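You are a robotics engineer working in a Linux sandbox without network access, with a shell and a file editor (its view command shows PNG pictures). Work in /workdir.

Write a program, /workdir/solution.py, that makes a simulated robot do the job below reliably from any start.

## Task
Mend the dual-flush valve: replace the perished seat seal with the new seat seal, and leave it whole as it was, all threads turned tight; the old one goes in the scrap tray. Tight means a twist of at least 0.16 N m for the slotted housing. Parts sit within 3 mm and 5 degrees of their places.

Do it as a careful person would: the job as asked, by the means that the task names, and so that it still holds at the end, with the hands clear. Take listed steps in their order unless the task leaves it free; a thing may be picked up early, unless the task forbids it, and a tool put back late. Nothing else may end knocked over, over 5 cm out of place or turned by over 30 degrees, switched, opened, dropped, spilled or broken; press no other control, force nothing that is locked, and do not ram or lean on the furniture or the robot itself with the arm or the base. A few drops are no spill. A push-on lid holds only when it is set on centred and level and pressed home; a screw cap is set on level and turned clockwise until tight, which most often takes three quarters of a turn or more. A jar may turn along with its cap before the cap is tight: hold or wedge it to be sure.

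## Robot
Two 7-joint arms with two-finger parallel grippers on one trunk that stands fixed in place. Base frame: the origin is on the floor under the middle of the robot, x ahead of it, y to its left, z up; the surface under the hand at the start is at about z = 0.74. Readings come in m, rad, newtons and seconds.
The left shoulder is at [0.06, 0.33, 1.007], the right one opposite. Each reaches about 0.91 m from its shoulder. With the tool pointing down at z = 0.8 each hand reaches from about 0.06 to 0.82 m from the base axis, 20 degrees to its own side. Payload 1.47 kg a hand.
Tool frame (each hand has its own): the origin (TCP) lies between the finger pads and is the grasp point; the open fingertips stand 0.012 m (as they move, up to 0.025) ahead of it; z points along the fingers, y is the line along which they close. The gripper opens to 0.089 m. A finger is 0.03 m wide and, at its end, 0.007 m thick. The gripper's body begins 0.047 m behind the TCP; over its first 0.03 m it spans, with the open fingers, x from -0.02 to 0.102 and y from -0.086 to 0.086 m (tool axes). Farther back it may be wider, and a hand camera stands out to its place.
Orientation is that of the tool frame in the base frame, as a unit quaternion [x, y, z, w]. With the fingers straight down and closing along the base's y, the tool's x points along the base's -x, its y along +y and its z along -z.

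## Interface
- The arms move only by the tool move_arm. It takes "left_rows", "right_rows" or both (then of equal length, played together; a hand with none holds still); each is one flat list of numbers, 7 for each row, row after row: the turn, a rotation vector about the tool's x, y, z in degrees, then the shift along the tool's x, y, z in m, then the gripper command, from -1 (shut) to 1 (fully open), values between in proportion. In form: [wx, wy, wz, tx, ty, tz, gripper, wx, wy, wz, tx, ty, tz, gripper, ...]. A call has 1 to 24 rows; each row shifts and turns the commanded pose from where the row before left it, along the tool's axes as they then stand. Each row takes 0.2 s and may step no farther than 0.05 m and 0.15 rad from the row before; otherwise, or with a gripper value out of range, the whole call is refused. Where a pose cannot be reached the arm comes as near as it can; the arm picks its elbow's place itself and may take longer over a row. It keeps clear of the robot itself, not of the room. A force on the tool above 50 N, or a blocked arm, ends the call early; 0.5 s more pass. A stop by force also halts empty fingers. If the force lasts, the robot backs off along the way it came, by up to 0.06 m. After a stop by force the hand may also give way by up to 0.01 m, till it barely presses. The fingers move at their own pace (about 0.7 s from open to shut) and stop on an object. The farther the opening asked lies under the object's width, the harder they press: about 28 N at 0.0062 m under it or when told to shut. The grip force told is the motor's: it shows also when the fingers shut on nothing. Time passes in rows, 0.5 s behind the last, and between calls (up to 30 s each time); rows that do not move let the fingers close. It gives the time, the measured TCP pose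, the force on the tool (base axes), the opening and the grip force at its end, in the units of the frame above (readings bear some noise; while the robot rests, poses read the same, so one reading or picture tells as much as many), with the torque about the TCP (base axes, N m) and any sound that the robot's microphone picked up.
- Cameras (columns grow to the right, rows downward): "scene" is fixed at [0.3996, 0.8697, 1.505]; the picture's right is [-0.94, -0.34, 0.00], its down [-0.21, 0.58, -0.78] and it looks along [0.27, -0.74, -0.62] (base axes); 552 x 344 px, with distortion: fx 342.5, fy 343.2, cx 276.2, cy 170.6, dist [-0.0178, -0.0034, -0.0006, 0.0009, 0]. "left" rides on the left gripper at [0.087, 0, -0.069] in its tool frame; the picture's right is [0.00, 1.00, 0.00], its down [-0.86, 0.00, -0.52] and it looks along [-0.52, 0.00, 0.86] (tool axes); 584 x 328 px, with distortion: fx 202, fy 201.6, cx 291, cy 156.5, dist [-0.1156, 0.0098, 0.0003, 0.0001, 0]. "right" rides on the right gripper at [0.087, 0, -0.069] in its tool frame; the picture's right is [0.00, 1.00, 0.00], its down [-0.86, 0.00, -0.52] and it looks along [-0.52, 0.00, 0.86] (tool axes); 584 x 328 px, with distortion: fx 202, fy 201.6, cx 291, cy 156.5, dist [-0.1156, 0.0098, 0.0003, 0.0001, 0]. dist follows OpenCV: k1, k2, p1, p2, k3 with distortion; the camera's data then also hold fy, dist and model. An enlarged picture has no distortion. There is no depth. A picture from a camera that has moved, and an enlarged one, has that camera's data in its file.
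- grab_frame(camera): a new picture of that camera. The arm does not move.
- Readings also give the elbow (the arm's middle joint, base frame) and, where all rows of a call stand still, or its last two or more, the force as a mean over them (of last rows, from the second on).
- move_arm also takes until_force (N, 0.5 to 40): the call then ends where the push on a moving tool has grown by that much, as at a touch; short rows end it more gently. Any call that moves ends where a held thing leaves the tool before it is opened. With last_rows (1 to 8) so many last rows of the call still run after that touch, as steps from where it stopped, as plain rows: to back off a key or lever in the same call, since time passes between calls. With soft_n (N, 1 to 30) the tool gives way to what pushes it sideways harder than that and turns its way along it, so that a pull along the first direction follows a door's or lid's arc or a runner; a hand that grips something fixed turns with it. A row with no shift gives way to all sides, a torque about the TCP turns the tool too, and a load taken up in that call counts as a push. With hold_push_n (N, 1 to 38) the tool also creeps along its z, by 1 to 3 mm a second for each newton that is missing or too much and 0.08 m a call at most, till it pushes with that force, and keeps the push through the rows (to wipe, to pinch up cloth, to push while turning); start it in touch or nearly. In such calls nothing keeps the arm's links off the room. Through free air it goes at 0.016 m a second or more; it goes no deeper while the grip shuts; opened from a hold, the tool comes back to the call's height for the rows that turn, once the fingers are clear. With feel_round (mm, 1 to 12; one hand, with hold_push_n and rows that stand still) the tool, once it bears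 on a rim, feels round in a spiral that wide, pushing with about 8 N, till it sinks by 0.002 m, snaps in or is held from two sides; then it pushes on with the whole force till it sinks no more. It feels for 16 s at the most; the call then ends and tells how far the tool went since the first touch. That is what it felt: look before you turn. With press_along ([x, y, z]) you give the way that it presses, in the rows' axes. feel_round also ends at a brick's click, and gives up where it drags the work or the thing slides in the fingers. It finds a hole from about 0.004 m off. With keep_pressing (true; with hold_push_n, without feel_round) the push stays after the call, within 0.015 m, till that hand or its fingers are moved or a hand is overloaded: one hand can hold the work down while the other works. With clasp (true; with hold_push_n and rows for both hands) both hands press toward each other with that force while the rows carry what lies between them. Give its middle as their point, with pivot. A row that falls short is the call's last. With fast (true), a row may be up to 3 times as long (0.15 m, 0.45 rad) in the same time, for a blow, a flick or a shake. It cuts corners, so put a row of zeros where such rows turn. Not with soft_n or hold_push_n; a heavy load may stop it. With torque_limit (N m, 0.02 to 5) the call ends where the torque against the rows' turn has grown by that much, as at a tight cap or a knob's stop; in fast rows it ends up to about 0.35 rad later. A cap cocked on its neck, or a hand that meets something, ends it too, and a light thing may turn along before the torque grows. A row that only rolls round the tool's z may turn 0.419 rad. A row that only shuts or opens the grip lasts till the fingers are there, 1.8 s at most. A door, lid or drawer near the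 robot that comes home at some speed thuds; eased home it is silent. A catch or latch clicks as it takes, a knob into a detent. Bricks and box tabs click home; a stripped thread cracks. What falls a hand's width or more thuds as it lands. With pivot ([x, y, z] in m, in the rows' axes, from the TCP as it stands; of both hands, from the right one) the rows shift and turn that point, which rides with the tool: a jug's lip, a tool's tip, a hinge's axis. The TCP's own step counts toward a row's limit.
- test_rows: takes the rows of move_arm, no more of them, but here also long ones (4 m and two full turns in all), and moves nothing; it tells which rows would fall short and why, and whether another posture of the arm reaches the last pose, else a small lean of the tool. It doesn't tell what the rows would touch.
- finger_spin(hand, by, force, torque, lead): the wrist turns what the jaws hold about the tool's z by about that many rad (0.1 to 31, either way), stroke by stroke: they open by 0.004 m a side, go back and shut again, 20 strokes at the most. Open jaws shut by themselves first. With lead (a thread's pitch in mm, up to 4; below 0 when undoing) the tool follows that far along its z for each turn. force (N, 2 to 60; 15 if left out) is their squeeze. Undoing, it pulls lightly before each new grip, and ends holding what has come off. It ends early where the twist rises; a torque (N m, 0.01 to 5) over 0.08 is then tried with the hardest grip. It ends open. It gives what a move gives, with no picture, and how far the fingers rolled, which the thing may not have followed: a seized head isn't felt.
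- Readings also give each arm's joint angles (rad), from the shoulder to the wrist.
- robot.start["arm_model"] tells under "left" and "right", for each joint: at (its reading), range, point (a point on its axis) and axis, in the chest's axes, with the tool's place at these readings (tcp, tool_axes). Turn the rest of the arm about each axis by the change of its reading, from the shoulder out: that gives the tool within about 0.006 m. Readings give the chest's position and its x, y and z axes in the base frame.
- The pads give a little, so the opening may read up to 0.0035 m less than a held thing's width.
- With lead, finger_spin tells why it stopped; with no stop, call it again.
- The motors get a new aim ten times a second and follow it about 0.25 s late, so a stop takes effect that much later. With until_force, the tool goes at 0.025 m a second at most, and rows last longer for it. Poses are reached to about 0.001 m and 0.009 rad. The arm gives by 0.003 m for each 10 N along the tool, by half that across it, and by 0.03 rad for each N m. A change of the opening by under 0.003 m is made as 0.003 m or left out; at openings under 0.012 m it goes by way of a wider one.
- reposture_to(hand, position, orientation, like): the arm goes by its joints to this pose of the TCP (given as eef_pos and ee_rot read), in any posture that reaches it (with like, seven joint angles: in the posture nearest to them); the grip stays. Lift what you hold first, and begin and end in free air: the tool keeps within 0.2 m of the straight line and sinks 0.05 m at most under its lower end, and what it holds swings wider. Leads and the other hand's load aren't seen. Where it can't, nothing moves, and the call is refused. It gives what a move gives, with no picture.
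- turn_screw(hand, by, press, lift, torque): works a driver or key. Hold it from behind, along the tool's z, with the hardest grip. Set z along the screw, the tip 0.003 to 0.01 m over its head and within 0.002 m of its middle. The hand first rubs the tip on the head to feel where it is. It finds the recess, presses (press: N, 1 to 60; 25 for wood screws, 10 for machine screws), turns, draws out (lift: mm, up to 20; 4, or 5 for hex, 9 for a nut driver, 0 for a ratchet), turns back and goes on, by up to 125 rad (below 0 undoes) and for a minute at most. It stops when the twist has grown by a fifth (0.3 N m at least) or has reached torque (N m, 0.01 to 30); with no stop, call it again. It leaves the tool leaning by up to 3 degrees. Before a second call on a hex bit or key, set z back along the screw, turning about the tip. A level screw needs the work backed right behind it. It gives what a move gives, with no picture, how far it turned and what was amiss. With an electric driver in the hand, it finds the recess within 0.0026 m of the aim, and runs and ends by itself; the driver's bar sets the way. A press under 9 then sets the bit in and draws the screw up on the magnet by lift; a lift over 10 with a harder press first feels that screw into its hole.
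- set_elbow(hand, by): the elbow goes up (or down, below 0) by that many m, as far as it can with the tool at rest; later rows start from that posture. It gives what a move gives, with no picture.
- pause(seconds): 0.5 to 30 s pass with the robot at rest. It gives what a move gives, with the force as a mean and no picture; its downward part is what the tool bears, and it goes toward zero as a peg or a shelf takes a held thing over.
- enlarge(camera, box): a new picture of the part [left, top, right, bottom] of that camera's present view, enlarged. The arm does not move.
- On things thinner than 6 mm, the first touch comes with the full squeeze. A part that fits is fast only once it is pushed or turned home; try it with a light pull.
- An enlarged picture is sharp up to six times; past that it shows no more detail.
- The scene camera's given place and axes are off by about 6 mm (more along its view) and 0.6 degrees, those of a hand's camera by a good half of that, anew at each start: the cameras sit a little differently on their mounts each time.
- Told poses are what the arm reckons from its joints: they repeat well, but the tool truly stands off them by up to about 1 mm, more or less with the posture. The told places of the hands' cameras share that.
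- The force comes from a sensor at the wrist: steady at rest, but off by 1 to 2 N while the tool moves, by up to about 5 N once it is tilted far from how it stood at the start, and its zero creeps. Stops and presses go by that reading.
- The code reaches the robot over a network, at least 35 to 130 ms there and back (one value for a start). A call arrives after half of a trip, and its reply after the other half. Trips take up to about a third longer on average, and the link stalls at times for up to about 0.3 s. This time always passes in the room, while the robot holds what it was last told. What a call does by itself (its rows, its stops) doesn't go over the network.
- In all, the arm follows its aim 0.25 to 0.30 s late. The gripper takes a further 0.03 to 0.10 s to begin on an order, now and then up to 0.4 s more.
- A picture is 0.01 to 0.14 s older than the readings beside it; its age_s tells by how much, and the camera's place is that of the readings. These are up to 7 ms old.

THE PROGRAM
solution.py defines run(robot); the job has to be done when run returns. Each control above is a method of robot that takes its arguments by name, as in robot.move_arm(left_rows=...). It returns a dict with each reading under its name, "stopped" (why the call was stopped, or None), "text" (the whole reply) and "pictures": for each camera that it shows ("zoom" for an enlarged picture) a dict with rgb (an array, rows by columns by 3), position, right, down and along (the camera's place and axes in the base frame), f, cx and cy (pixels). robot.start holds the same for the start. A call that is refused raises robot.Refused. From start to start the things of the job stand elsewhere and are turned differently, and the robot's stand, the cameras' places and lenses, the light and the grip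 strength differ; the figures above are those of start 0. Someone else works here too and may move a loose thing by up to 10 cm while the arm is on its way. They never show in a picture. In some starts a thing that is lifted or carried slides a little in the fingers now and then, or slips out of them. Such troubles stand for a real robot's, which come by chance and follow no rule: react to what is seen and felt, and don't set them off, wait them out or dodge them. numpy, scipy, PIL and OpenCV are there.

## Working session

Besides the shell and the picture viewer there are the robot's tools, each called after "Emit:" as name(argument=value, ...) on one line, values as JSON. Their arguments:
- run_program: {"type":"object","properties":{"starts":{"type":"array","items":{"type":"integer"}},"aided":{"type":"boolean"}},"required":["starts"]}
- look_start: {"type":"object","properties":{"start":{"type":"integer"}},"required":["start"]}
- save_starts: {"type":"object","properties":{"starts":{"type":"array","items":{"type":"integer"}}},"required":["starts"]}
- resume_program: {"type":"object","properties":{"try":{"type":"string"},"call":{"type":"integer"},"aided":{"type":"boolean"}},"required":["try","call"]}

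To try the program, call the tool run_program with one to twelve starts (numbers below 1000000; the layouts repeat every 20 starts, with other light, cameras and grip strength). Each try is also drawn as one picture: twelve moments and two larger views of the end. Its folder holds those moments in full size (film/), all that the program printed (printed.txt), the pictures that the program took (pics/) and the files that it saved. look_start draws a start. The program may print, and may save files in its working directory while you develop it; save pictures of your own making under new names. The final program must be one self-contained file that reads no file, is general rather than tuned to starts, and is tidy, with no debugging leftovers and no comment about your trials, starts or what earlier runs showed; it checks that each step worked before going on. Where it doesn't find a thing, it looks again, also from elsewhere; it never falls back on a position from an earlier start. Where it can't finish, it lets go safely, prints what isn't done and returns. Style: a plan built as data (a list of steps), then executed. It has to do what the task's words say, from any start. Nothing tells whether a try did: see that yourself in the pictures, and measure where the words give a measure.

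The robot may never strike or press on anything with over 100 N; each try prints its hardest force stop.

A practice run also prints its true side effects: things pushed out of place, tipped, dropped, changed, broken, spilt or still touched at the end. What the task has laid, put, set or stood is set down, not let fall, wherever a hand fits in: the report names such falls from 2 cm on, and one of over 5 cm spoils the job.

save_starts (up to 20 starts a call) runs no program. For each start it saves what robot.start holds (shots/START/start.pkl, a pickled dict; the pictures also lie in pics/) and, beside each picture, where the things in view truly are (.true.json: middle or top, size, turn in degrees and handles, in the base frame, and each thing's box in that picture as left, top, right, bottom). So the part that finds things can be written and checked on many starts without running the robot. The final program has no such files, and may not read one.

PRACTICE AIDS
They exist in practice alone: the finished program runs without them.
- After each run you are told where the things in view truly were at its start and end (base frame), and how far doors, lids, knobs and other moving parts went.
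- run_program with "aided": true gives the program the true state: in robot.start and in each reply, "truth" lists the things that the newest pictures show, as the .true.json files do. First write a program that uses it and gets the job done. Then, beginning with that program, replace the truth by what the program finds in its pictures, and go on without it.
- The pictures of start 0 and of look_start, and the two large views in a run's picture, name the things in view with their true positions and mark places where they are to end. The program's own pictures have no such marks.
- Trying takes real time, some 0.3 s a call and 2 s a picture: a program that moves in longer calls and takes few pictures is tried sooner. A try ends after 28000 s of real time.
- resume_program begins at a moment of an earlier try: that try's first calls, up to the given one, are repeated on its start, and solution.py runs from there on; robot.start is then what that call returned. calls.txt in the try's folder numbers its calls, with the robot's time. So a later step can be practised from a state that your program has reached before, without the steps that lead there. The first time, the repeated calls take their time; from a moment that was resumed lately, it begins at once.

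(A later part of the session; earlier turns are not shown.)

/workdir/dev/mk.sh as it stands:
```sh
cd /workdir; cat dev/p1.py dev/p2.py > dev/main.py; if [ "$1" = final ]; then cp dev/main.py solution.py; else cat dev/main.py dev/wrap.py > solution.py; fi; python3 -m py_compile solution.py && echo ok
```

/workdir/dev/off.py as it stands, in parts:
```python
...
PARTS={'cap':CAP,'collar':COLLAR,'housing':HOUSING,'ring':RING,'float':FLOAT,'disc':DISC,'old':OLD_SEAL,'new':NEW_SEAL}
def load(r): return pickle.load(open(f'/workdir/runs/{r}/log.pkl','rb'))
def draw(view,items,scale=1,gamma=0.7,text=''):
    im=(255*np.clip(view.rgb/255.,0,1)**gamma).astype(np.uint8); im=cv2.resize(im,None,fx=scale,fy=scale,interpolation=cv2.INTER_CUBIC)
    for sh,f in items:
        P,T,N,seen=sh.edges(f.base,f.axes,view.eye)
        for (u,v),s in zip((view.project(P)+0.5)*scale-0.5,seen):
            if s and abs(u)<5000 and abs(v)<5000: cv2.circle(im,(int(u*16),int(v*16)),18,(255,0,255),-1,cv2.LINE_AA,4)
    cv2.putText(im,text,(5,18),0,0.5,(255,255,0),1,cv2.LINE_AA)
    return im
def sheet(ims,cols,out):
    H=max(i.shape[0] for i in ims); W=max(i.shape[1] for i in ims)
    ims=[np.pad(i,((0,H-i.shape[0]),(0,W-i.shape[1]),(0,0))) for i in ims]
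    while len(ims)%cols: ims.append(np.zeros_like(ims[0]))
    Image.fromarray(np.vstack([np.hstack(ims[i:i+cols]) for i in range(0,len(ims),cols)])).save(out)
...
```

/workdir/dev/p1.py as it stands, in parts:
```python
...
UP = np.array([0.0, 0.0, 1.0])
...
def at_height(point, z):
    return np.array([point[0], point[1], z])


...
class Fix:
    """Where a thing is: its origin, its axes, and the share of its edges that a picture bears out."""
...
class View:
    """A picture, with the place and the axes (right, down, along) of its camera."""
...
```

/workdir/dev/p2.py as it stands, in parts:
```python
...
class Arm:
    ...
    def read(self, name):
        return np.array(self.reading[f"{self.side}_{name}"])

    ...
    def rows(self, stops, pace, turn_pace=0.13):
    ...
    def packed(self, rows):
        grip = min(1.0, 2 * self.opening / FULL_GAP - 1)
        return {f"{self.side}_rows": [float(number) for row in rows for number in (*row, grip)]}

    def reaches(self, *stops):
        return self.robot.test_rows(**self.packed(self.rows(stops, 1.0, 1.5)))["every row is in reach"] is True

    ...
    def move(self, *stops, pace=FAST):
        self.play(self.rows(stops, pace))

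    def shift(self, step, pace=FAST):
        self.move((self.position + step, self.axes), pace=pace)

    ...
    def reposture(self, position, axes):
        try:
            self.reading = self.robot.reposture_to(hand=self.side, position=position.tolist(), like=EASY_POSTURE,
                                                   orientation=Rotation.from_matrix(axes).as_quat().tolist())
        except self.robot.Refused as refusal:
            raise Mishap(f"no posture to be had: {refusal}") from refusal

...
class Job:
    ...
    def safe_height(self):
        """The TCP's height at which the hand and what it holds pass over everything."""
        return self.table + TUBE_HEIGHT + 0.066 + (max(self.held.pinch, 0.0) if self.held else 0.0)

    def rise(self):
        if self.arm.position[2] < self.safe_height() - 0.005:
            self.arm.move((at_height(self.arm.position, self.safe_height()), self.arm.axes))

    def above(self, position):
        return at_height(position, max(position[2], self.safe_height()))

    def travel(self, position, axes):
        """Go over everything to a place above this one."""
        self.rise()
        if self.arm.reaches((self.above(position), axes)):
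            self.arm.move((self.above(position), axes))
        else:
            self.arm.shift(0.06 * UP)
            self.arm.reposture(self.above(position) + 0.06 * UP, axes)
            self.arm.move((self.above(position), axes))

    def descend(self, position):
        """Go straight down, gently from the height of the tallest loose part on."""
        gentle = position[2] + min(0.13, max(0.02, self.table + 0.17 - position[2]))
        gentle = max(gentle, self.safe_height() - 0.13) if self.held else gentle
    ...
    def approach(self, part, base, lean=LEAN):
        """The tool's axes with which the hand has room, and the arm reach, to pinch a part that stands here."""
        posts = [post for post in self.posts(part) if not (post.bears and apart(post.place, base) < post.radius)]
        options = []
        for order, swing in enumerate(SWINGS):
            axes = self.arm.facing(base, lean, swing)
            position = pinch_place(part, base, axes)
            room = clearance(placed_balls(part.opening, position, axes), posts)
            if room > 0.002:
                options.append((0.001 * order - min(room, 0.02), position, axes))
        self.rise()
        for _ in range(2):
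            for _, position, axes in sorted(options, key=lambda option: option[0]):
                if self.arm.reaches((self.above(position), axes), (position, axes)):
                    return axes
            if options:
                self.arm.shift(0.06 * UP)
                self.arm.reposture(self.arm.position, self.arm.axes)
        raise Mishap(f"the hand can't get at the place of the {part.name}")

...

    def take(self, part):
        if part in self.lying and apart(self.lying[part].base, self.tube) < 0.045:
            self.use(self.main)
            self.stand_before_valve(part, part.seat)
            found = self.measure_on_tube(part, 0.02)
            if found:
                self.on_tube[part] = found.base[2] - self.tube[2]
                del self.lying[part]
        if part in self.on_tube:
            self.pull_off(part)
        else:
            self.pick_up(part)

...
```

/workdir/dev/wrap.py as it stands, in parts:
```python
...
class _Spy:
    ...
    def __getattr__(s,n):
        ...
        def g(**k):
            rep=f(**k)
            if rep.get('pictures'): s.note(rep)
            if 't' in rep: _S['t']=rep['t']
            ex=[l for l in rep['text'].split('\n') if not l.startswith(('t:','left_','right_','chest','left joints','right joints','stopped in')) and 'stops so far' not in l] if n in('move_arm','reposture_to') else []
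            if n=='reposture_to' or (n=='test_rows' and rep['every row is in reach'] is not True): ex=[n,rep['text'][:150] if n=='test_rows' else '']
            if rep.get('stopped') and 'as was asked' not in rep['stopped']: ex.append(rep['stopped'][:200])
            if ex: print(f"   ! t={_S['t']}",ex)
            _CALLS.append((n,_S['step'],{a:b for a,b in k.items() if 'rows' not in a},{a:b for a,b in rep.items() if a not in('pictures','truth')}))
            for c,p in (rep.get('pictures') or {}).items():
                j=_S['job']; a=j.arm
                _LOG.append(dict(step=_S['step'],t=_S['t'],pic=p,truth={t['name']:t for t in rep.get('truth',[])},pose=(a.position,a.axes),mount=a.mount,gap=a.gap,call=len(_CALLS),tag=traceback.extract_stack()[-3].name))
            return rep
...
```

```bash
cd /workdir && python3 - <<'E'
import re
p='dev/p2.py'; s=open(p).read()
s=s.replace('''        return self.robot.test_rows(**self.packed(self.rows(stops, 1.0, 1.5)))["every row is in reach"] is True''','''        return "every row is in reach" in self.robot.test_rows(**self.packed(self.rows(stops, 1.0, 1.5)))["text"]''')
s=s.replace('''        self.rise()
        if self.arm.reaches((self.above(position), axes)):
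            self.arm.move((self.above(position), axes))
        else:
            self.arm.shift(0.06 * UP)
            self.arm.reposture(self.above(position) + 0.06 * UP, axes)
            self.arm.move((self.above(position), axes))
''','''        self.rise()
        if not self.arm.reaches((self.above(position), axes)):
            self.untwist(position, axes)
        self.arm.move((self.above(position), axes))

    def untwist(self, position, axes):
        """Go by the joints to well above a place, in the arm's easiest posture."""
        height = self.safe_height() + 0.06
        self.arm.move((at_height(self.arm.position, height), self.arm.axes))
        self.arm.reposture(at_height(position, height), axes)
''')
s=s.replace('''            if options:
                self.arm.shift(0.06 * UP)
                self.arm.reposture(self.arm.position, self.arm.axes)
''','''            if options:
                self.untwist(self.arm.position, self.arm.axes)
''')
s=s.replace('''    def take(self, part):
        if part in self.lying''','''    def take(self, part):
        if self.held is part:
            return
        if part in self.lying''')
open(p,'w').write(s)
p='dev/wrap.py'; s=open(p).read()
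s=s.replace("rep['every row is in reach'] is not True","'every row is in reach' not in rep['text']")
open(p,'w').write(s)
E
sh dev/mk.sh
```

```text
ok
```

Emit:
run_program(starts=[20], aided=true)

```text
start 20: the program ran to its end; ended at 597 s after 416 calls; force stops 0; side effects: none; picture: runs/017_start20/film.png
truly, at the start (base frame, m): new seat seal middle [0.623, 0.455, 0.76], turned -83.0 degrees; stop collar middle [0.61, 0.16, 0.934], turned -90.0 degrees; slotted housing middle [0.61, 0.16, 0.865], turned -90.0 degrees; top cap middle [0.61, 0.16, 0.974], turned -90.0 degrees; scrap top [0.612, -0.101, 0.744], turned -57.0 degrees
truly, at the end (base frame, m): new seat seal middle [0.616, 0.462, 0.761], turned -58.0 degrees; lift disc middle [0.29, -0.28, 0.748], turned -142.0 degrees; half-flush float middle [0.312, -0.161, 0.76], turned -136.0 degrees; ballast ring middle [0.47, 0.539, 0.746], turned -46.0 degrees; stop collar middle [0.352, -0.041, 0.749], turned -124.0 degrees; slotted housing middle [0.451, -0.281, 0.8], turned -116.0 degrees; top cap middle [0.452, 0.021, 0.751], turned -111.0 degrees; perished seat seal middle [0.618, -0.103, 0.748], turned -109.0 degrees; scrap top [0.612, -0.101, 0.744], turned -57.0 degrees
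Trouble while trying to lay the perished seal in the scrap tray: stopped in row 14 (left hand): the held thing left the tool; the commanded pose is now the measured one
Trouble while trying to fit the new seal: stopped in row 1 (left hand): the held thing left the tool; the commanded pose is now the measured one
Trouble while trying to fit the new seal: stopped in row 4 (left hand): the held thing left the tool; the commanded pose is now the measured one
Trouble while trying to fit the new seal: the new seat seal isn't seen in the fingers
Trouble while trying to fit the new seal: the new seat seal isn't where it seemed to be
Trouble while trying to fit the new seal: the new seat seal isn't where it seemed to be
Not done: fit the new seal; fit the lift disc; fit the float; fit the ballast ring; fit the housing; screw the housing tight; fit the stop collar; press on the top cap
```

```bash
cd /workdir; cat runs/017_start20/dev.txt
```

```text
# find the valve, the new seal and the scrap tray t=0
  tray [3.1, -2.1]
  spot new seat  t=9.3 q=0.94 tilt=0.0 err=[-0.7, -1.2, 0.0] T=0 yaw=-83.0
  tube err [0.3, 0.1, 0.2] left
# take off the top cap t=14.1
   ! t=25.5 ['heard: pop']
  hand top cap t=26.6 q=0.91 tilt=0.4 err=[-0.3, -0.6, -0.0] T=0 yaw=-90.0
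     slide [-0.8, -0.0, 0.4] gap 0.0307 gf 22.9
  spot at [-0.16 -0.14]
  near top cap t=44.4 q=0.91 tilt=0.0 err=[-1.4, -0.2, 0.4] T=0 yaw=-111.0
# take off the stop collar t=44.4
  hand stop coll t=59.3 q=0.90 tilt=0.3 err=[-0.6, -0.5, -0.0] T=0 yaw=-90.0
     slide [-0.6, -0.0, 0.3] gap 0.0379 gf 22.4
  spot at [-0.26 -0.2 ]
  near stop coll t=77.6 q=0.98 tilt=0.0 err=[0.4, -0.7, -0.4] T=0 yaw=-124.0
# unscrew the housing t=77.6
  palm -46.9 [0.78, 0.44, -0.58, 1.64, 0.26, 1.14, -3.03]
  unstraddle wound -245.2 T [ 0.03  0.04 -0.01] grips 0
# take off the housing t=133.3
  hand slotted h t=148.4 q=0.88 tilt=0.8 err=[-1.4, -0.8, 0.8] T=0 yaw=-76.0
     slide [-0.8, -0.3, -0.5] gap 0.058 gf 23.4
  spot at [-0.16 -0.44]
  near slotted h t=167.9 q=0.97 tilt=0.0 err=[-1.0, -0.0, 0.7] T=0 yaw=-116.0
# take off the ballast ring t=167.9
  hand ballast r t=184.3 q=0.88 tilt=0.5 err=[0.1, 0.1, 0.5] T=1 yaw=-90.0
     slide [0.1, 0.0, -0.2] gap 0.036 gf 22.5
  spot at [-0.14  0.38]
  near ballast r t=202.8 q=0.96 tilt=0.0 err=[2.1, -0.2, -0.6] T=0 yaw=-46.0
# take off the float t=202.8
  hand half-flus t=223.1 q=0.79 tilt=0.1 err=[-0.0, -0.7, 1.1] T=0 yaw=-90.0
     slide [-1.0, -0.0, 0.0] gap 0.0449 gf 22.5
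  spot at [-0.3  -0.32]
  near half-flus t=243.6 q=0.91 tilt=0.0 err=[-0.3, -0.8, 0.2] T=0 yaw=-136.0
# take off the lift disc t=243.6
  hand lift disc t=261.9 q=0.90 tilt=0.2 err=[-0.1, -0.5, -0.1] T=0 yaw=-90.0
     slide [-0.8, -0.0, 0.4] gap 0.0319 gf 23.0
  spot at [-0.32 -0.44]
  near lift disc t=280.9 q=0.94 tilt=0.0 err=[-0.4, -0.3, 0.2] T=0 yaw=-142.0
# lay the perished seal in the scrap tray t=280.9
   ! t=300.9 ['stopped in row 14 (left hand): the held thing left the tool; the commanded pose is now the measured one']
Trouble while trying to lay the perished seal in the scrap tray: stopped in row 14 (left hand): the held thing left the tool; the commanded pose is now the measured one
  hand perished  t=302.6 q=0.94 tilt=1.1 err=[-0.1, -0.4, 0.6] T=1 yaw=-89.0
     slide [0.2, -0.0, -3.7] gap 0.0432 gf 1.1
  spot at [-0.18  0.46]
  near perished  t=320.4 q=0.93 tilt=0.0 err=[-0.4, -0.7, 0.7] T=0 yaw=-33.0
  spot perished  t=324.3 q=0.96 tilt=0.0 err=[-2.0, 0.4, 0.2] T=0 yaw=-33.0
  near perished  t=332.8 q=0.95 tilt=0.0 err=[-0.5, -0.5, 0.2] T=0 yaw=-33.0
  tray [4.4, -1.6]
  tray [3.5, -1.7]
  spot perished  t=365.4 q=1.00 tilt=0.0 err=[2.2, -0.8, -3.8] T=0 yaw=-109.0
# fit the new seal t=365.4
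  spot new seat  t=369.0 q=0.98 tilt=0.0 err=[-0.6, -1.4, 0.2] T=0 yaw=-83.0
  near new seat  t=377.0 q=1.00 tilt=0.0 err=[1.0, 0.0, 0.2] T=0 yaw=-83.0
   ! t=383.0 ['stopped in row 1 (left hand): the held thing left the tool; the commanded pose is now the measured one']
Trouble while trying to fit the new seal: stopped in row 1 (left hand): the held thing left the tool; the commanded pose is now the measured one
   ! t=388.9 ['heard: thud']
  spot new seat  t=388.9 q=0.90 tilt=0.0 err=[0.6, -0.8, 0.2] T=26 yaw=-70.0
  near new seat  t=396.8 NONE true=([0.612, 0.457, 0.76], 26) seen=True
  spot new seat  t=400.5 q=0.86 tilt=0.0 err=[0.5, 0.3, 0.2] T=26 yaw=-70.0
  near new seat  t=408.4 NONE true=([0.612, 0.457, 0.76], 26) seen=True
  spot new seat  t=412.2 q=0.85 tilt=0.0 err=[-2.1, -0.7, 0.2] T=26 yaw=-70.0
  near new seat  t=420.1 q=0.51 tilt=0.0 err=[0.7, -0.4, -0.4] T=26 yaw=-70.0
   ! t=427.0 ['stopped in row 4 (left hand): the held thing left the tool; the commanded pose is now the measured one']
Trouble while trying to fit the new seal: stopped in row 4 (left hand): the held thing left the tool; the commanded pose is now the measured one
  spot new seat  t=433.5 q=0.97 tilt=0.0 err=[-0.7, -1.6, 0.2] T=25 yaw=-67.0
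  near new seat  t=441.4 NONE true=([0.613, 0.459, 0.76], 25) seen=True
  spot new seat  t=445.3 q=0.99 tilt=0.0 err=[-2.1, 0.1, 0.2] T=25 yaw=-67.0
  near new seat  t=453.1 NONE true=([0.613, 0.459, 0.76], 25) seen=True
  spot new seat  t=457.1 q=0.93 tilt=0.0 err=[-2.0, -2.2, 0.2] T=25 yaw=-67.0
  near new seat  t=465.3 q=0.52 tilt=0.0 err=[-2.3, -1.2, -1.9] T=25 yaw=-67.0
Trouble while trying to fit the new seal: the new seat seal isn't seen in the fingers
  seat new seat  t=489.6 NONE true=([0.616, 0.462, 0.761], 27) seen=True
  spot new seat  t=493.2 NONE true=([0.616, 0.462, 0.761], 27) seen=True
  spot new seat  t=494.8 q=0.82 tilt=0.0 err=[-2.2, -3.9, -0.8] T=27 yaw=-58.0
  near new seat  t=503.1 NONE true=([0.616, 0.462, 0.761], 27) seen=True
  spot new seat  t=506.9 q=0.92 tilt=0.0 err=[-2.1, -2.4, -0.8] T=27 yaw=-58.0
  near new seat  t=514.9 NONE true=([0.616, 0.462, 0.761], 27) seen=True
  spot new seat  t=518.8 q=0.97 tilt=0.0 err=[-0.8, -1.8, -0.8] T=27 yaw=-58.0
  near new seat  t=526.6 NONE true=([0.616, 0.462, 0.761], 27) seen=True
  spot new seat  t=530.4 q=0.91 tilt=0.0 err=[0.5, -1.3, -0.8] T=27 yaw=-58.0
  near new seat  t=538.5 NONE true=([0.616, 0.462, 0.761], 27) seen=True
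Trouble while trying to fit the new seal: the new seat seal isn't where it seemed to be
  spot new seat  t=544.2 q=0.93 tilt=0.0 err=[-1.5, -1.0, -0.8] T=27 yaw=-58.0
  near new seat  t=552.1 NONE true=([0.616, 0.462, 0.761], 27) seen=True
  spot new seat  t=556.0 q=0.95 tilt=0.0 err=[-0.2, -0.5, -0.8] T=27 yaw=-58.0
  near new seat  t=564.1 NONE true=([0.616, 0.462, 0.761], 27) seen=True
  spot new seat  t=567.8 q=0.89 tilt=0.0 err=[-1.4, -2.1, -0.8] T=27 yaw=-58.0
  near new seat  t=577.3 NONE true=([0.616, 0.462, 0.761], 27) seen=True
  spot new seat  t=581.2 q=0.97 tilt=0.0 err=[-0.1, -1.6, -0.8] T=27 yaw=-58.0
  near new seat  t=589.3 NONE true=([0.616, 0.462, 0.761], 27) seen=True
Trouble while trying to fit the new seal: the new seat seal isn't where it seemed to be
# take the hands clear t=593.4
Not done: fit the new seal; fit the lift disc; fit the float; fit the ballast ring; fit the housing; screw the housing tight; fit the stop collar; press on the top cap
```

View /workdir/runs/017_start20/film.png

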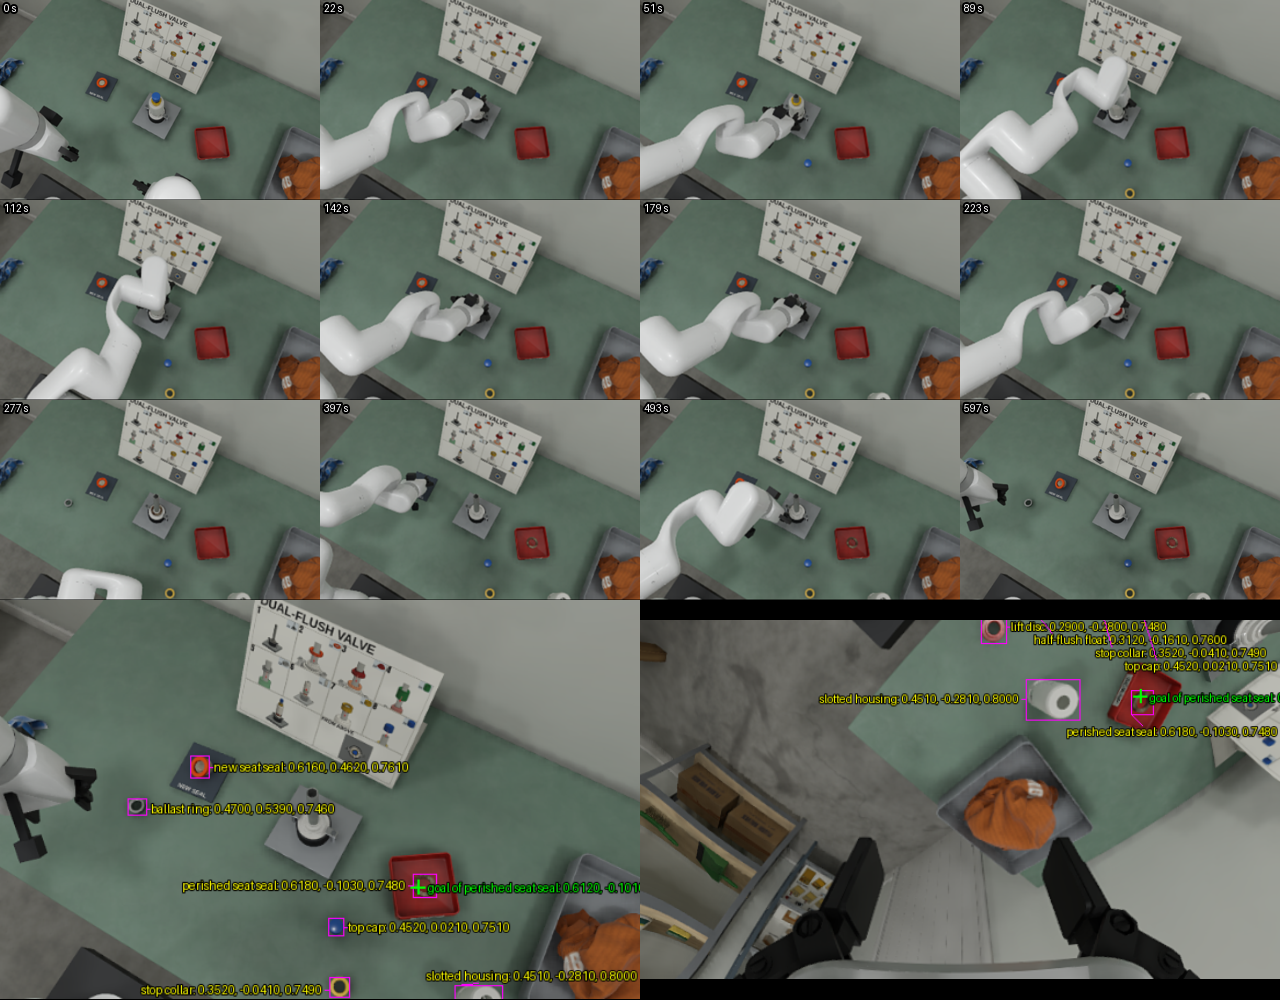

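```bash
cd /workdir && cat > dev/calls.py <<'E'
import pickle,sys,numpy as np
C=pickle.load(open(f'/workdir/runs/{sys.argv[1]}/calls.pkl','rb')); t0,t1=float(sys.argv[2]),float(sys.argv[3]); t=0
side=sys.argv[4] if len(sys.argv)>4 else 'left'
for i,(n,step,k,r) in enumerate(C):
    t=r.get('t',t)
    if t0<=t<=t1 and n!='test_rows':
        g=lambda x:r.get(side+'_'+x)
        print(i+1,n[:7],t,{a:b for a,b in k.items() if a in('until_force','torque_limit','soft_n','hold_push_n')},g('eef_pos'),'F',g('contact_force'),'Tz',g('ft_torque') and g('ft_torque')[2],'gap',g('finger_gap'),'gf',g('gripper_force'),(r.get('stopped') or '')[:70], 'H:'+str(r['heard']) if 'heard' in r else '')
E
python3 dev/calls.py 017_start20 290 305; echo; python3 dev/calls.py 017_start20 332 345; echo; python3 dev/calls.py 017_start20 376 390;  python3 dev/calls.py 017_start20 420 430
```

```text
177 move_ar 291.3 {'until_force': 8} [0.5446, 0.1607, 0.8465] F [-0.4, -0.1, 0.4] Tz 0.02 gap 0.0668 gf 0.0  
178 move_ar 294.6 {'until_force': 6} [0.6058, 0.1613, 0.8466] F [-0.2, 0.0, -0.3] Tz 0.0 gap 0.0668 gf 0.0  
179 move_ar 295.9 {} [0.6055, 0.1604, 0.8467] F [-0.1, -0.1, 0.0] Tz -0.02 gap 0.048 gf 10.5  
180 move_ar 297.5 {'until_force': 14} [0.6059, 0.1607, 0.8612] F [0.0, 0.1, 0.4] Tz -0.01 gap 0.048 gf 10.6  
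181 move_ar 300.9 {} [0.6053, 0.1608, 1.0224] F [-0.2, 0.0, -0.3] Tz -0.01 gap 0.0437 gf 1.9 stopped in row 14 (left hand): the held thing left the tool; the comma 
182 move_ar 302.6 {'until_force': 15} [0.6052, 0.1607, 1.0427] F [-0.3, 0.0, -0.3] Tz 0.0 gap 0.0432 gf 1.1  
183 enlarge 302.6 {} None F None Tz None gap None gf None  

202 move_ar 332.8 {'until_force': 8} [0.4247, 0.6149, 0.8032] F [-0.2, -0.4, 0.2] Tz -0.01 gap 0.066 gf 0.1  
203 enlarge 332.8 {} None F None Tz None gap None gf None  
204 move_ar 333.9 {'until_force': 6} [0.4263, 0.6144, 0.8032] F [-0.2, -0.4, 0.3] Tz -0.02 gap 0.066 gf 0.2  
205 move_ar 335.8 {'until_force': 4} [0.4263, 0.6148, 0.7728] F [-0.2, -0.1, 0.3] Tz -0.03 gap 0.066 gf 0.2  
206 move_ar 336.9 {'until_force': 3} [0.4263, 0.6144, 0.7685] F [-0.3, -0.2, -0.2] Tz -0.03 gap 0.066 gf 0.0  
207 move_ar 338.1 {} [0.4266, 0.6142, 0.7688] F [-0.3, -0.5, 0.9] Tz -0.01 gap 0.0437 gf 1.2  
208 move_ar 339.8 {} [0.4264, 0.614, 0.7847] F [-0.2, -0.3, -0.3] Tz -0.02 gap 0.0437 gf 1.6  
209 move_ar 342.0 {} [0.4263, 0.6145, 1.0455] F [0.1, -0.5, 0.3] Tz 0.01 gap 0.0437 gf 1.4  

234 move_ar 377.0 {'until_force': 8} [0.6191, 0.4526, 0.8184] F [-0.4, -0.2, 0.4] Tz -0.02 gap 0.0665 gf 0.0  
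235 enlarge 377.0 {} None F None Tz None gap None gf None  
236 move_ar 378.1 {'until_force': 6} [0.6199, 0.4528, 0.8174] F [-0.5, -0.4, 0.2] Tz -0.01 gap 0.0665 gf 0.1  
237 move_ar 380.2 {'until_force': 4} [0.6197, 0.4527, 0.7855] F [-0.4, -0.3, 0.2] Tz 0.0 gap 0.0665 gf 0.1  
238 move_ar 381.5 {'until_force': 3} [0.6201, 0.4542, 0.7814] F [-0.4, -0.4, 0.2] Tz 0.0 gap 0.0665 gf 0.2  
239 move_ar 383.0 {} [0.6201, 0.4542, 0.7813] F [-0.1, -0.2, 0.2] Tz 0.0 gap 0.0473 gf 6.9 stopped in row 1 (left hand): the held thing left the tool; the comman 
240 move_ar 385.1 {'until_force': 15} [0.6201, 0.4542, 0.8111] F [-0.5, -0.4, 0.2] Tz -0.01 gap 0.0439 gf 0.9  
241 move_ar 387.1 {} [0.6205, 0.4537, 1.0465] F [-0.3, -0.2, 0.3] Tz -0.02 gap 0.0439 gf 1.8  
243 move_ar 388.9 {} [0.526, 0.4338, 1.0449] F [-0.7, -0.6, 0.1] Tz 0.01 gap 0.0888 gf 0.0  H:thud
244 enlarge 388.9 {} None F None Tz None gap None gf None  
269 move_ar 420.1 {'until_force': 8} [0.6059, 0.4526, 0.8176] F [-0.1, -0.1, 0.6] Tz 0.0 gap 0.066 gf 0.0  
270 enlarge 420.1 {} None F None Tz None gap None gf None  
271 move_ar 421.2 {'until_force': 6} [0.6087, 0.4552, 0.8166] F [-0.3, -0.3, 0.2] Tz -0.01 gap 0.066 gf 0.0  
272 move_ar 423.3 {'until_force': 4} [0.6088, 0.4554, 0.7856] F [-0.6, -0.2, 0.3] Tz -0.02 gap 0.066 gf 0.2  
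273 move_ar 424.6 {'until_force': 3} [0.6093, 0.4546, 0.7795] F [-0.4, -0.5, 0.1] Tz 0.01 gap 0.066 gf 0.1  
274 move_ar 425.9 {} [0.6093, 0.4545, 0.7797] F [-0.4, -0.9, 0.5] Tz 0.0 gap 0.048 gf 10.6  
275 move_ar 427.0 {} [0.6082, 0.4542, 0.7897] F [-0.4, -0.4, 0.2] Tz -0.02 gap 0.0428 gf 0.0 stopped in row 4 (left hand): the held thing left the tool; the comman 
276 move_ar 428.7 {'until_force': 15} [0.608, 0.4543, 0.8098] F [-0.6, -0.3, 0.0] Tz -0.01 gap 0.0428 gf 0.2  
```

```bash
cd /workdir && cat > dev/lm.py <<'E'
import sys; sys.path.insert(0,'/workdir/dev')
from off import *
L=load(sys.argv[1]); t0,t1=float(sys.argv[2]),float(sys.argv[3]); tags=sys.argv[4].split(',') if len(sys.argv)>4 and sys.argv[4] else None
BY={p.name:p for p in PARTS.values()}
ims=[]
for e in L:
    if not t0<=e['t']<=t1 or (tags and e['tag'] not in tags): continue
    p,R=e['pose']; eye,ax=e['mount']; v=View(e['pic'],p+R@eye,R@ax)
    items=[(BY[n].shape,Fix(b,a)) for n,b,a,q in e.get('fix',[])]
    im=draw(v,items,1,0.8,f"{e['t']} {e['tag']} "+' '.join(f"{f[3]:.2f}" for f in e.get('fix',[])))
    ims.append(cv2.resize(im,(584,328),interpolation=cv2.INTER_AREA))
print(len(ims)); sheet(ims[:15],3 if len(ims)>4 else 2,'/workdir/m.png')
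E
python3 dev/lm.py 017_start20 300 400
```

```text
11
```

View /workdir/m.png

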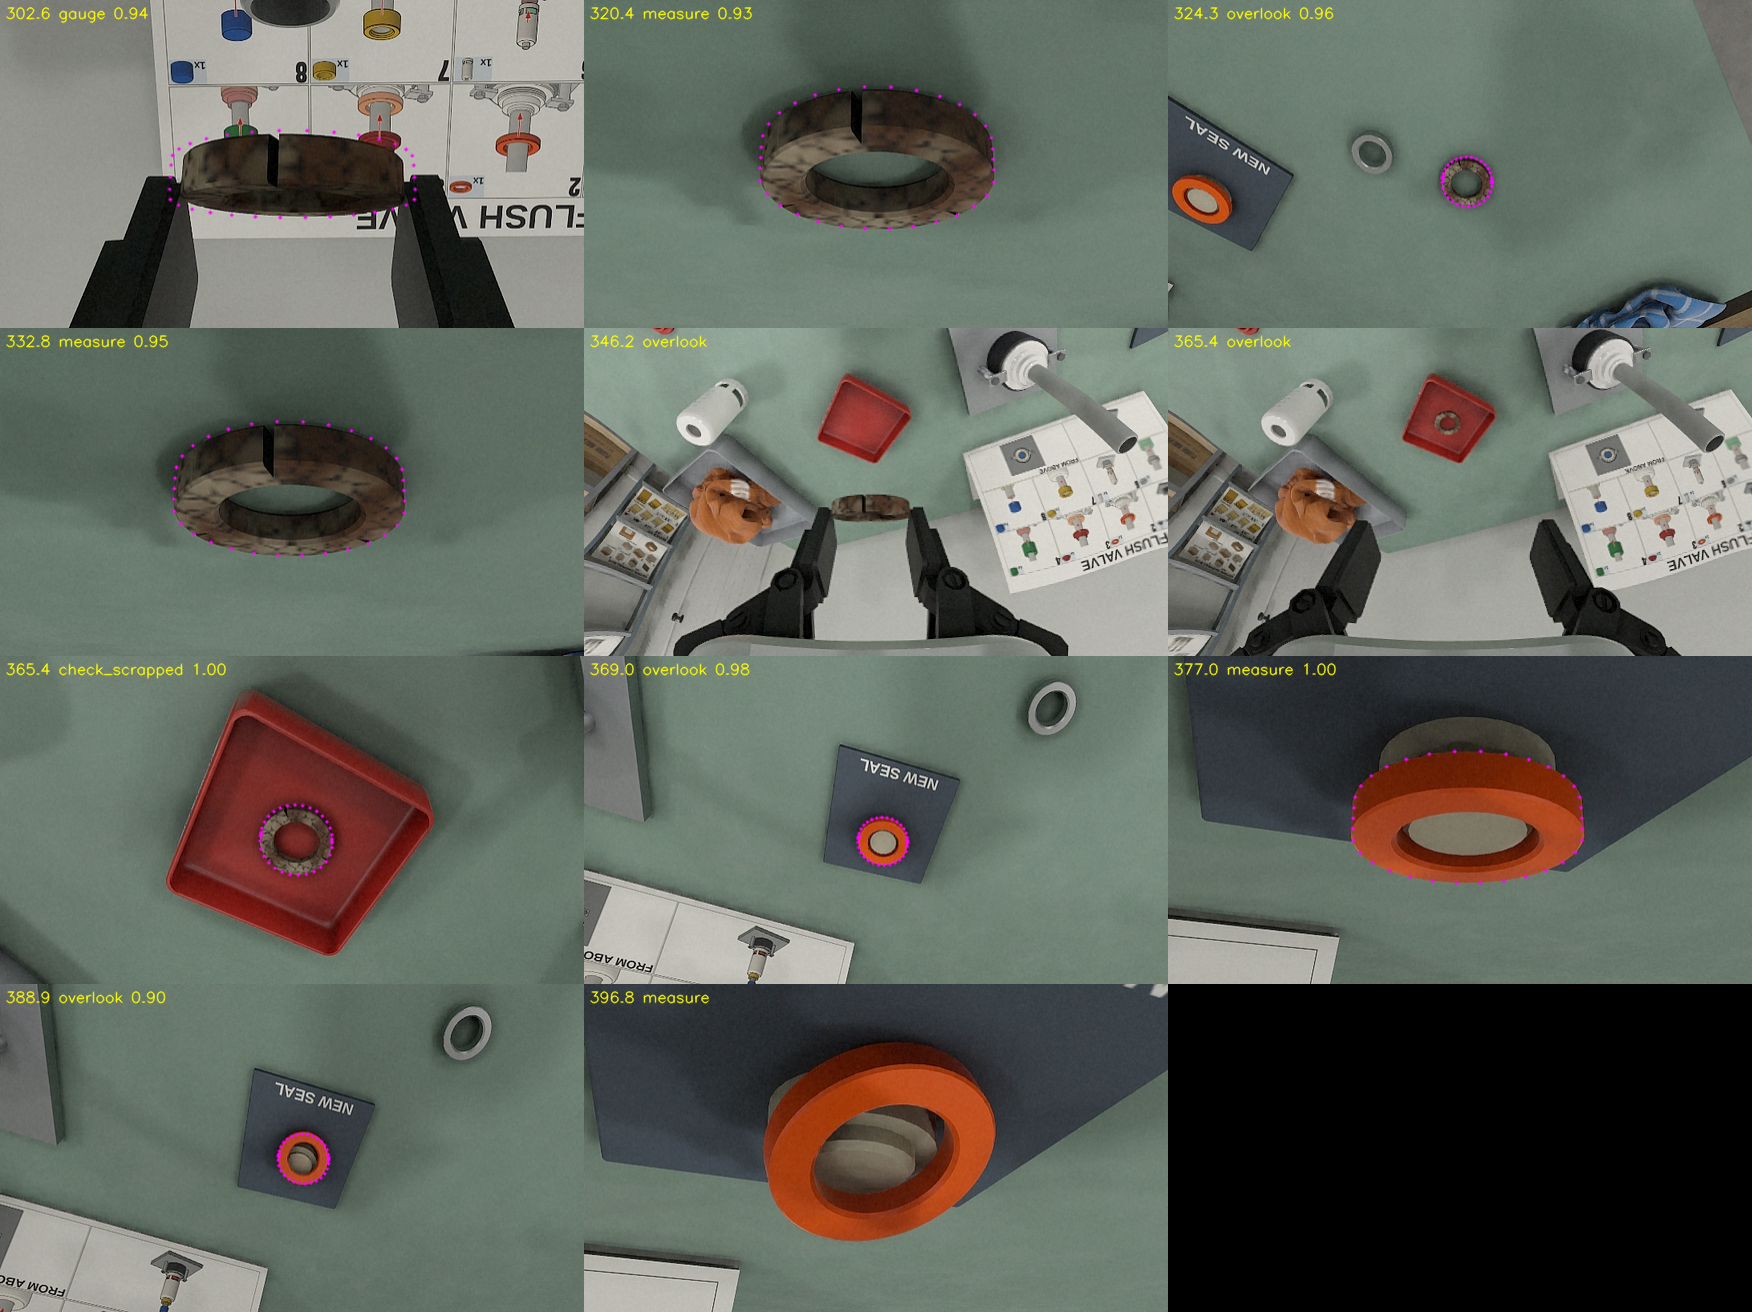

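```bash
cd /workdir && cat dev/collect.py | head -150; for r in 013_start6 014_start13 014_start6; do echo == $r; grep -n -i -E "seal|left the tool" runs/$r/printed.txt | cut -c1-220 | head -30; done
```

```text
import pickle
T0=0.74
SPEC={ # name: truth name, grip dia, bottom z on valve, corner height, height
 'cap':('top cap',0.031,0.963,0.002,0.022),'collar':('stop collar',0.038,0.925,0.0015,0.018),
 'housing':('slotted housing',0.058,0.810,0.078,0.12),'ring':('ballast ring',0.036,0.885,0.0015,0.012),
 'float':('half-flush float',0.045,0.845,0.008,0.04),'disc':('lift disc',0.032,0.829,0.0075,0.016),
 'old':('perished seat seal',0.048,0.821,0.0005,0.008),'new':('new seat seal',0.048,0.821,-0.003,0.008)}
SH={'left':np.array([0.06,0.33]),'right':np.array([0.06,-0.33])}
LOG=[]
class Lost(Exception): pass
def run(robot):
    try: work(robot)
    except Lost as e: print('LOST',e)
    finally: pickle.dump(LOG,open('log.pkl','wb'))
def work(robot):
    b=Bot(robot); TR={}
    def upd(r):
        for t in r.get('truth',[]): TR[t['name']]=t
    upd(robot.start)
    V=np.array(TR['top cap']['centre'][:2]); N=np.array(TR['new seat seal']['centre'][:2]); S=np.array(TR['scrap']['top'][:2])
    h=min(SH,key=lambda k:max(np.linalg.norm(q-SH[k]) for q in (V,N,S))+0.5*np.linalg.norm(V-SH[k])); sg=1 if h=='left' else -1
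    o='right' if h=='left' else 'left'
    print('hand',h,V,N,S)
    def shot(tag,P=None,half=None,cam=None):
        cam=cam or h
        if P is None:
            r=robot.grab_frame(camera=cam); pic=r['pictures'][cam]
        else:
            p,R=b.pose(h); base=dict(robot.start['pictures'][h])
            base.update(position=p+R@[0.087,0,-0.0695],right=R@[0,1,0],down=R@[-0.856,0,-0.517],along=R@[-0.517,0,0.856])
            u,v=project(base,np.array([P]))[0]; hw=half*584/328
            u=np.clip(u,hw,584-hw); v=np.clip(v,half,328-half)
            r=robot.enlarge(camera=h,box=[int(u-hw),int(v-half),int(u+hw),int(v+half)]); pic=r['pictures']['zoom']
        upd(r)
        LOG.append(dict(tag=tag,cam=cam,hand=h,pic=pic,truth={t['name']:t for t in r.get('truth',[])},known=dict(TR),pose=b.pose(h),gap=b.last[h+'_finger_gap'],t=b.last['t']))
        return r
    def lean(P,pitch=42):
        d=np.array(P[:2])-SH[h]; return ori(0.5*np.degrees(np.arctan2(d[1],d[0])),pitch)
    def go(p,R=None,step=0.04,**k):
        r=b.go(h,p,R,step,**k)
        ex=[e for e in extra(r) if 'stops so far' not in e]
        if ex: print('   NOTE t',r['t'],ex,r[h+'_joint angles'])
        return r
    def back(R):
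        f=R[:,2].copy(); f[2]=0; return -f/np.linalg.norm(f)
    def up(z): 
        p,R=b.cmd[h]; return go([p[0],p[1],z],R)
    def bottom(n):
        t=TR[SPEC[n][0]]; return np.array(t['centre'])-[0,0,SPEC[n][4]/2]
    def report(n,tag):
        t=TR.get(SPEC[n][0]); p,R=b.pose(h)
        if t is None: return
        off=np.array(t['centre'])-p; bk=back(R)
        print(f"  {n} {tag} t={b.last['t']} fwd={-off@bk*1e3:.1f} side={off@R[:,1]*1e3:.1f} up={off[2]*1e3:.1f} tilt={t['tilt']} gap={b.last[h+'_finger_gap']} gf={b.last[h+'_gripper_force']} at={t['centre']} seen={SPEC[n][0] in LOG[-1]['truth']}")
    def held(n):
        t=TR[SPEC[n][0]]; p,R=b.pose(h)
        return SPEC[n][0] in LOG[-1]['truth'] and np.linalg.norm(np.array(t['centre'])-p)<0.08
    def lost(n):
        report(n,'LOST?'); shot('scene',cam='scene'); report(n,'scene'); b.call('pause',seconds=2); shot('scene',cam='scene'); shot('other',cam=o); report(n,'scene')
        raise Lost(n)
    b.go(o,[0.30,-sg*0.45,1.15],ori(0))
    if b.last[h+'_joint angles'][6]>0:
        r=b.call('reposture_to',hand=h,position=[0.38,sg*0.25,1.18],orientation=[0,1,0,0],like=[1.2,-0.5,-0.45,1.7,-0.25,1.9,-2.4]); b.cmd[h]=b.pose(h); print(r[h+'_joint angles'])
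    go([V[0]-0.28,V[1]+0.5*(SH[h][1]-V[1]),1.08],ori(0,0))
    shot('survey'); shot('fingers',b.cmd[h][0]+b.cmd[h][1]@[0,0,-0.005],75)
    RV=lean(V); BV=back(RV)
    def tcp(n,B,R,c=None): return corner_tcp(np.array(B)+[0,0,SPEC[n][3] if c is None else c],R,SPEC[n][1])
    go(tcp('cap',[*V,0.963],RV)+BV*0.05+[0,0,0.05],RV)
    shot('valve_far'); shot('valve',[*V,0.945],65)
    row=V[0]-0.2
    ys=[V[1]+d for d in (-0.25,-0.15,-0.05,0.05,0.15,0.25)]
    if sg*V[1]>0.1: ys=[y-sg*0.1 for y in ys]
    order=['ring','float','disc','collar','cap','housing'][::sg]
    order=['housing','cap','collar','ring','float','disc'][::sg]
    spot={n:np.array([row,y]) for n,y in zip(order,ys)}
    def opening(n): b.grip[h]=((0.048 if n=='disc' else SPEC[n][1])+0.016)/0.0888*2-1
    def take_off(n):
        _,D,z0,c,H=SPEC[n]; G=tcp(n,[*V,z0],RV); opening(n)
        if n=='housing': b.grip[h]=0.8
        go([*(G+BV*0.06)[:2],max(b.cmd[h][0][2],G[2])],RV); go(G+BV*0.06,RV)
        shot('before_'+n,[*V,z0+H/2],55 if n!='housing' else 100)
        go(G,RV,0.005,until_force=5); b.setgrip(h,0)
        shot('on_'+n,[*V,z0+H/2],60 if n!='housing' else 120); report(n,'gripped')
        go(G+[0,0,0.015],RV,0.004); go(G+[0,0,0.991-z0],RV,0.015)
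        shot('off_'+n,[*V,0.985+H/3],60 if n!='housing' else 130); report(n,'off')
        if not held(n): lost(n)
    def put(n,P,zt):
        _,D,z0,c,H=SPEC[n]; R=lean(P); G=tcp(n,[*P,zt],R)
        go([G[0],G[1],b.cmd[h][0][2]],R)
        if n=='old': shot('tray')
        go(G+[0,0,0.02],R)
        shot('put_'+n,[*P,zt+0.02+H/2],60 if n!='housing' else 130); report(n,'low')
        if n!='old' and not held(n): lost(n)
        go(G+[0,0,-0.004],R,0.004,until_force=2.5); b.setgrip(h,(0.048 if n=='disc' else D)+0.016)
        go(G+[0,0,0.03],R,0.015); go(G+back(R)*0.03+[0,0,0.14],R)
        shot('parked_'+n); report(n,'parked')
    def turn(deg,lead=0.0025,step=20,**k):
        n=int(math.ceil(abs(deg)/step))
        r=b.play(h,[[0,0,deg/n,0,0,deg/n/360*lead,b.grip[h]]]*n,**k)
        ex=[e for e in extra(r) if 'stops so far' not in e]
        if ex: print('   NOTE t',r['t'],ex)
        return r
    def straddle():
        b.grip[h]=0.78; R=lean(V,0); R=ori(0)
        go([V[0]-0.07,V[1],0.955],lean(V,20)); go([V[0]-0.05,V[1],0.942],R); go([*V,0.942],R,0.01); b.grip[h]=0.072/0.0888*2-1
        go([*V,0.925],R,0.002,until_force=2); print('  palm',b.last[h+'_eef_pos'],b.last[h+'_joint angles'])
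        z=b.last[h+'_eef_pos'][2]; go([*V,z+0.002],R); return z
    def unstraddle():
        b.grip[h]=0.78; R=ori(0); go([*V,0.942],R); go([V[0]-0.06,V[1],0.945],R,0.02)
    for n in ('cap','collar'):
        take_off(n); put(n,spot[n],T0)
    zp=straddle(); shot('topdown',[*V,0.92],90)
    if h=='right': turn(255,0)
    for k in range(3):
        p,R=b.cmd[h]; go([*V,zp+0.002],R); b.setgrip(h,0); b.show(h,'  regrip')
        turn(-25,step=4); turn(-230); b.show(h,'  turned'); print('  ',b.last[h+'_joint angles'])
        b.setgrip(h,0.072)
        if k<2 or h=='left': turn(255,0)
    unstraddle(); up(1.0)
    for n in ('housing','ring','float','disc'):
        take_off(n); put(n,spot[n],T0)
    take_off('old'); up(1.03); shot('scene',cam='scene'); S=np.array(TR['scrap']['top'][:2]); put('old',S,0.744)
    def pick(n):
        _,D,z0,c,H=SPEC[n]
        for attempt in range(3):
            B=bottom(n); R=lean(B); G=tcp(n,B,R,0.001 if (c<0.002 and n!='new') else None); opening(n)
            up(max(b.cmd[h][0][2],1.03)); Hv=G+back(R)*0.04+[0,0,0.12]
            go([Hv[0],Hv[1],1.03],R); go(Hv,R); shot('hover_'+n)
            if np.linalg.norm(bottom(n)-B)>0.004: print('  MOVED',n,B,bottom(n),b.last['t']); continue
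            go(G+[0,0,0.035],R); shot('near_'+n,B+[0,0,H/2],60 if n!='housing' else 130)
            if np.linalg.norm(bottom(n)-B)>0.004 or SPEC[n][0] not in LOG[-1]['truth']: shot('scene',cam='scene'); print('  MOVED late',n,B,bottom(n),b.last['t']); continue
            go(G,R,0.005,until_force=3); b.setgrip(h,0.045 if n=='new' else 0)
            if abs(b.last[h+'_finger_gap']-D)>0.003:
                opening(n); go(G+[0,0,0.1],R); shot('scene',cam='scene'); print('  MISSED',n,B,bottom(n),b.last['t']); continue
            go(G+[0,0,0.015],R,0.004); up(G[2]+0.991-B[2]); return
        raise Lost(n)
    def fit(n):
        _,D,z0,c,H=SPEC[n]; G=tcp(n,[*V,0.989],RV)
        go([G[0],G[1],b.cmd[h][0][2]],RV); go(G,RV)
        shot('over_'+n,[*V,0.985+H/3],60 if n!='housing' else 130); report(n,'over')
        if not held(n): lost(n)
        if TR[SPEC[n][0]]['tilt']>4: lost(n)
        off=bottom(n)-b.pose(h)[0]; G=np.array([*V,0.979])-off
        go(G+[0,0,0.004],RV)
        for k in range(4):
            r=go(G+[0,0,-0.012],RV,0.003,until_force=5); b.show(h,'  enter')
            if not r['stopped']: break
            F=np.array(r[h+'_contact_force']); d=F[:2]/max(np.linalg.norm(F[:2]),0.3)*0.0007; G[:2]+=d
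        if n=='cap':
            r=go(G+[0,0,-0.025],RV,0.002,until_force=18); b.show(h,'  press')
== 013_start6
== 014_start13
== 014_start6
47:STOP stopped in row 6 (right hand): the held thing left the tool; the commanded pose is now the measured one
```

```bash
cd /workdir && sed -n 150,175p dev/collect.py; for r in 013_start6 014_start13 014_start6; do echo == $r; grep -n -E "^ +(old|new)|left the tool|LOST|MOVED|MISSED" runs/$r/printed.txt | cut -c1-200 | head -30; done; grep -l -i "seal" dev/e*.py
```

```text
            r=go(G+[0,0,-0.025],RV,0.002,until_force=18); b.show(h,'  press')
        else:
            go(G+[0,0,z0-0.979+0.006],RV,0.005,until_force=10); b.show(h,'  low')
            go(G+[0,0,z0-0.979-0.004],RV,0.002,until_force=5 if n!='new' else 2.5); b.show(h,'  seat')
        b.setgrip(h,(0.048 if n=='disc' else D)+0.016)
        p,R=b.cmd[h]; go(p+[0,0,0.003],R); go(p+BV*0.06+[0,0,0.01],R,0.02)
        shot('fitted_'+n,[*V,z0+H/2],55 if n!='housing' else 100); report(n,'fitted')
    for n in ('new','disc','float','ring','housing'):
        pick(n); fit(n)
    zp=straddle()
    if h=='left': turn(-255,0)
    for k in range(4):
        p,R=b.cmd[h]; go([*V,zp+0.004],R); b.setgrip(h,0)
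        R0=b.cmd[h][1]; r=turn(255,step=12,torque_limit=0.1); b.show(h,'  screwed')
        done=bool(r['stopped'])
        if done:
            for i in range(14):
                turn(2.5)
                if abs(b.last[h+'_ft_torque'][2])>0.27: break
            b.show(h,'  tight')
        a=np.degrees(Rot.from_matrix(R0.T@b.cmd[h][1]).as_rotvec()[2])%360
        b.setgrip(h,0.072)
        if done:
            turn(255-a if h=='left' else -a,0); break
        turn(-255,0)
    unstraddle(); up(1.03)
== 013_start6
== 014_start13
44:  old gripped t=190.0 fwd=4.4 side=1.3 up=-24.3 tilt=0 gap=0.0473 gf=27.5 at=[0.71, 0.161, 0.825] seen=True
45:  old off t=195.6 fwd=4.7 side=1.0 up=-30.0 tilt=0 gap=0.0272 gf=25.4 at=[0.71, 0.162, 0.989] seen=True
46:  old low t=200.7 fwd=5.4 side=2.5 up=-31.4 tilt=0 gap=0.0269 gf=25.1 at=[0.704, -0.154, 0.761] seen=True
48:  old parked t=206.2 fwd=35.5 side=1.0 up=-163.9 tilt=0 gap=0.0644 gf=0.1 at=[0.704, -0.155, 0.748] seen=True
50:  new over t=225.8 fwd=-37.7 side=401.4 up=-250.5 tilt=0 gap=0.0451 gf=0.0 at=[0.723, 0.448, 0.76] seen=True
51:  new LOST? t=225.8 fwd=-37.7 side=401.4 up=-250.5 tilt=0 gap=0.0451 gf=0.0 at=[0.723, 0.448, 0.76] seen=True
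52:  new scene t=225.8 fwd=-37.7 side=401.4 up=-250.5 tilt=0 gap=0.0451 gf=0.0 at=[0.723, 0.448, 0.76] seen=True
53:  new scene t=228.4 fwd=-37.8 side=401.2 up=-250.5 tilt=0 gap=0.0451 gf=0.0 at=[0.723, 0.448, 0.76] seen=True
54:LOST new
== 014_start6
45:  old gripped t=191.0 fwd=5.5 side=0.2 up=-24.4 tilt=1 gap=0.048 gf=26.4 at=[0.61, -0.34, 0.825] seen=True
46:  old off t=195.9 fwd=6.7 side=0.2 up=-29.8 tilt=1 gap=0.0276 gf=24.5 at=[0.611, -0.341, 0.989] seen=True
47:STOP stopped in row 6 (right hand): the held thing left the tool; the commanded pose is now the measured one
48:  old low t=200.8 fwd=12.6 side=-4.9 up=-43.5 tilt=0 gap=0.0097 gf=2.6 at=[0.597, -0.591, 0.748] seen=True
50:  old parked t=206.3 fwd=30.1 side=3.2 up=-164.2 tilt=0 gap=0.0636 gf=0.0 at=[0.588, -0.58, 0.748] seen=True
51:  new over t=222.8 fwd=5.0 side=0.4 up=-22.4 tilt=1 gap=0.0444 gf=0.7 at=[0.611, -0.34, 0.99] seen=True
56:  new fitted t=237.1 fwd=64.6 side=-0.6 up=-32.9 tilt=0 gap=0.0636 gf=0.0 at=[0.61, -0.34, 0.825] seen=True
73:  MISSED ring [ 0.41  -0.291  0.74 ] [ 0.41  -0.291  0.74 ] 309.0
74:  MISSED ring [ 0.41  -0.291  0.74 ] [ 0.41  -0.291  0.74 ] 318.9
75:  MISSED ring [ 0.41  -0.291  0.74 ] [ 0.41  -0.291  0.74 ] 328.7
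76:LOST ring
dev/e6.py
```

```bash
cd /workdir && sed -n '1,12p;232,240p' runs/017_start20/calls.txt | cut -c1-200; wc -l runs/017_start20/calls.txt; python3 dev/lm.py 017_start20 480 492
```

```text
1 0.1 s test_rows
2 2.0 s move_arm
3 2.1 s test_rows
4 4.8 s move_arm
5 5.7 s move_arm
6 6.6 s move_arm
7 6.8 s enlarge
8 7.0 s test_rows
9 9.3 s move_arm
10 9.5 s grab_frame
11 9.8 s test_rows
12 11.5 s move_arm
232 371.1 s move_arm
233 372.5 s move_arm
234 377.0 s move_arm
235 377.1 s enlarge
236 378.1 s move_arm
237 380.2 s move_arm
238 381.5 s move_arm
239 383.0 s move_arm
240 385.1 s move_arm
416 runs/017_start20/calls.txt
2
```

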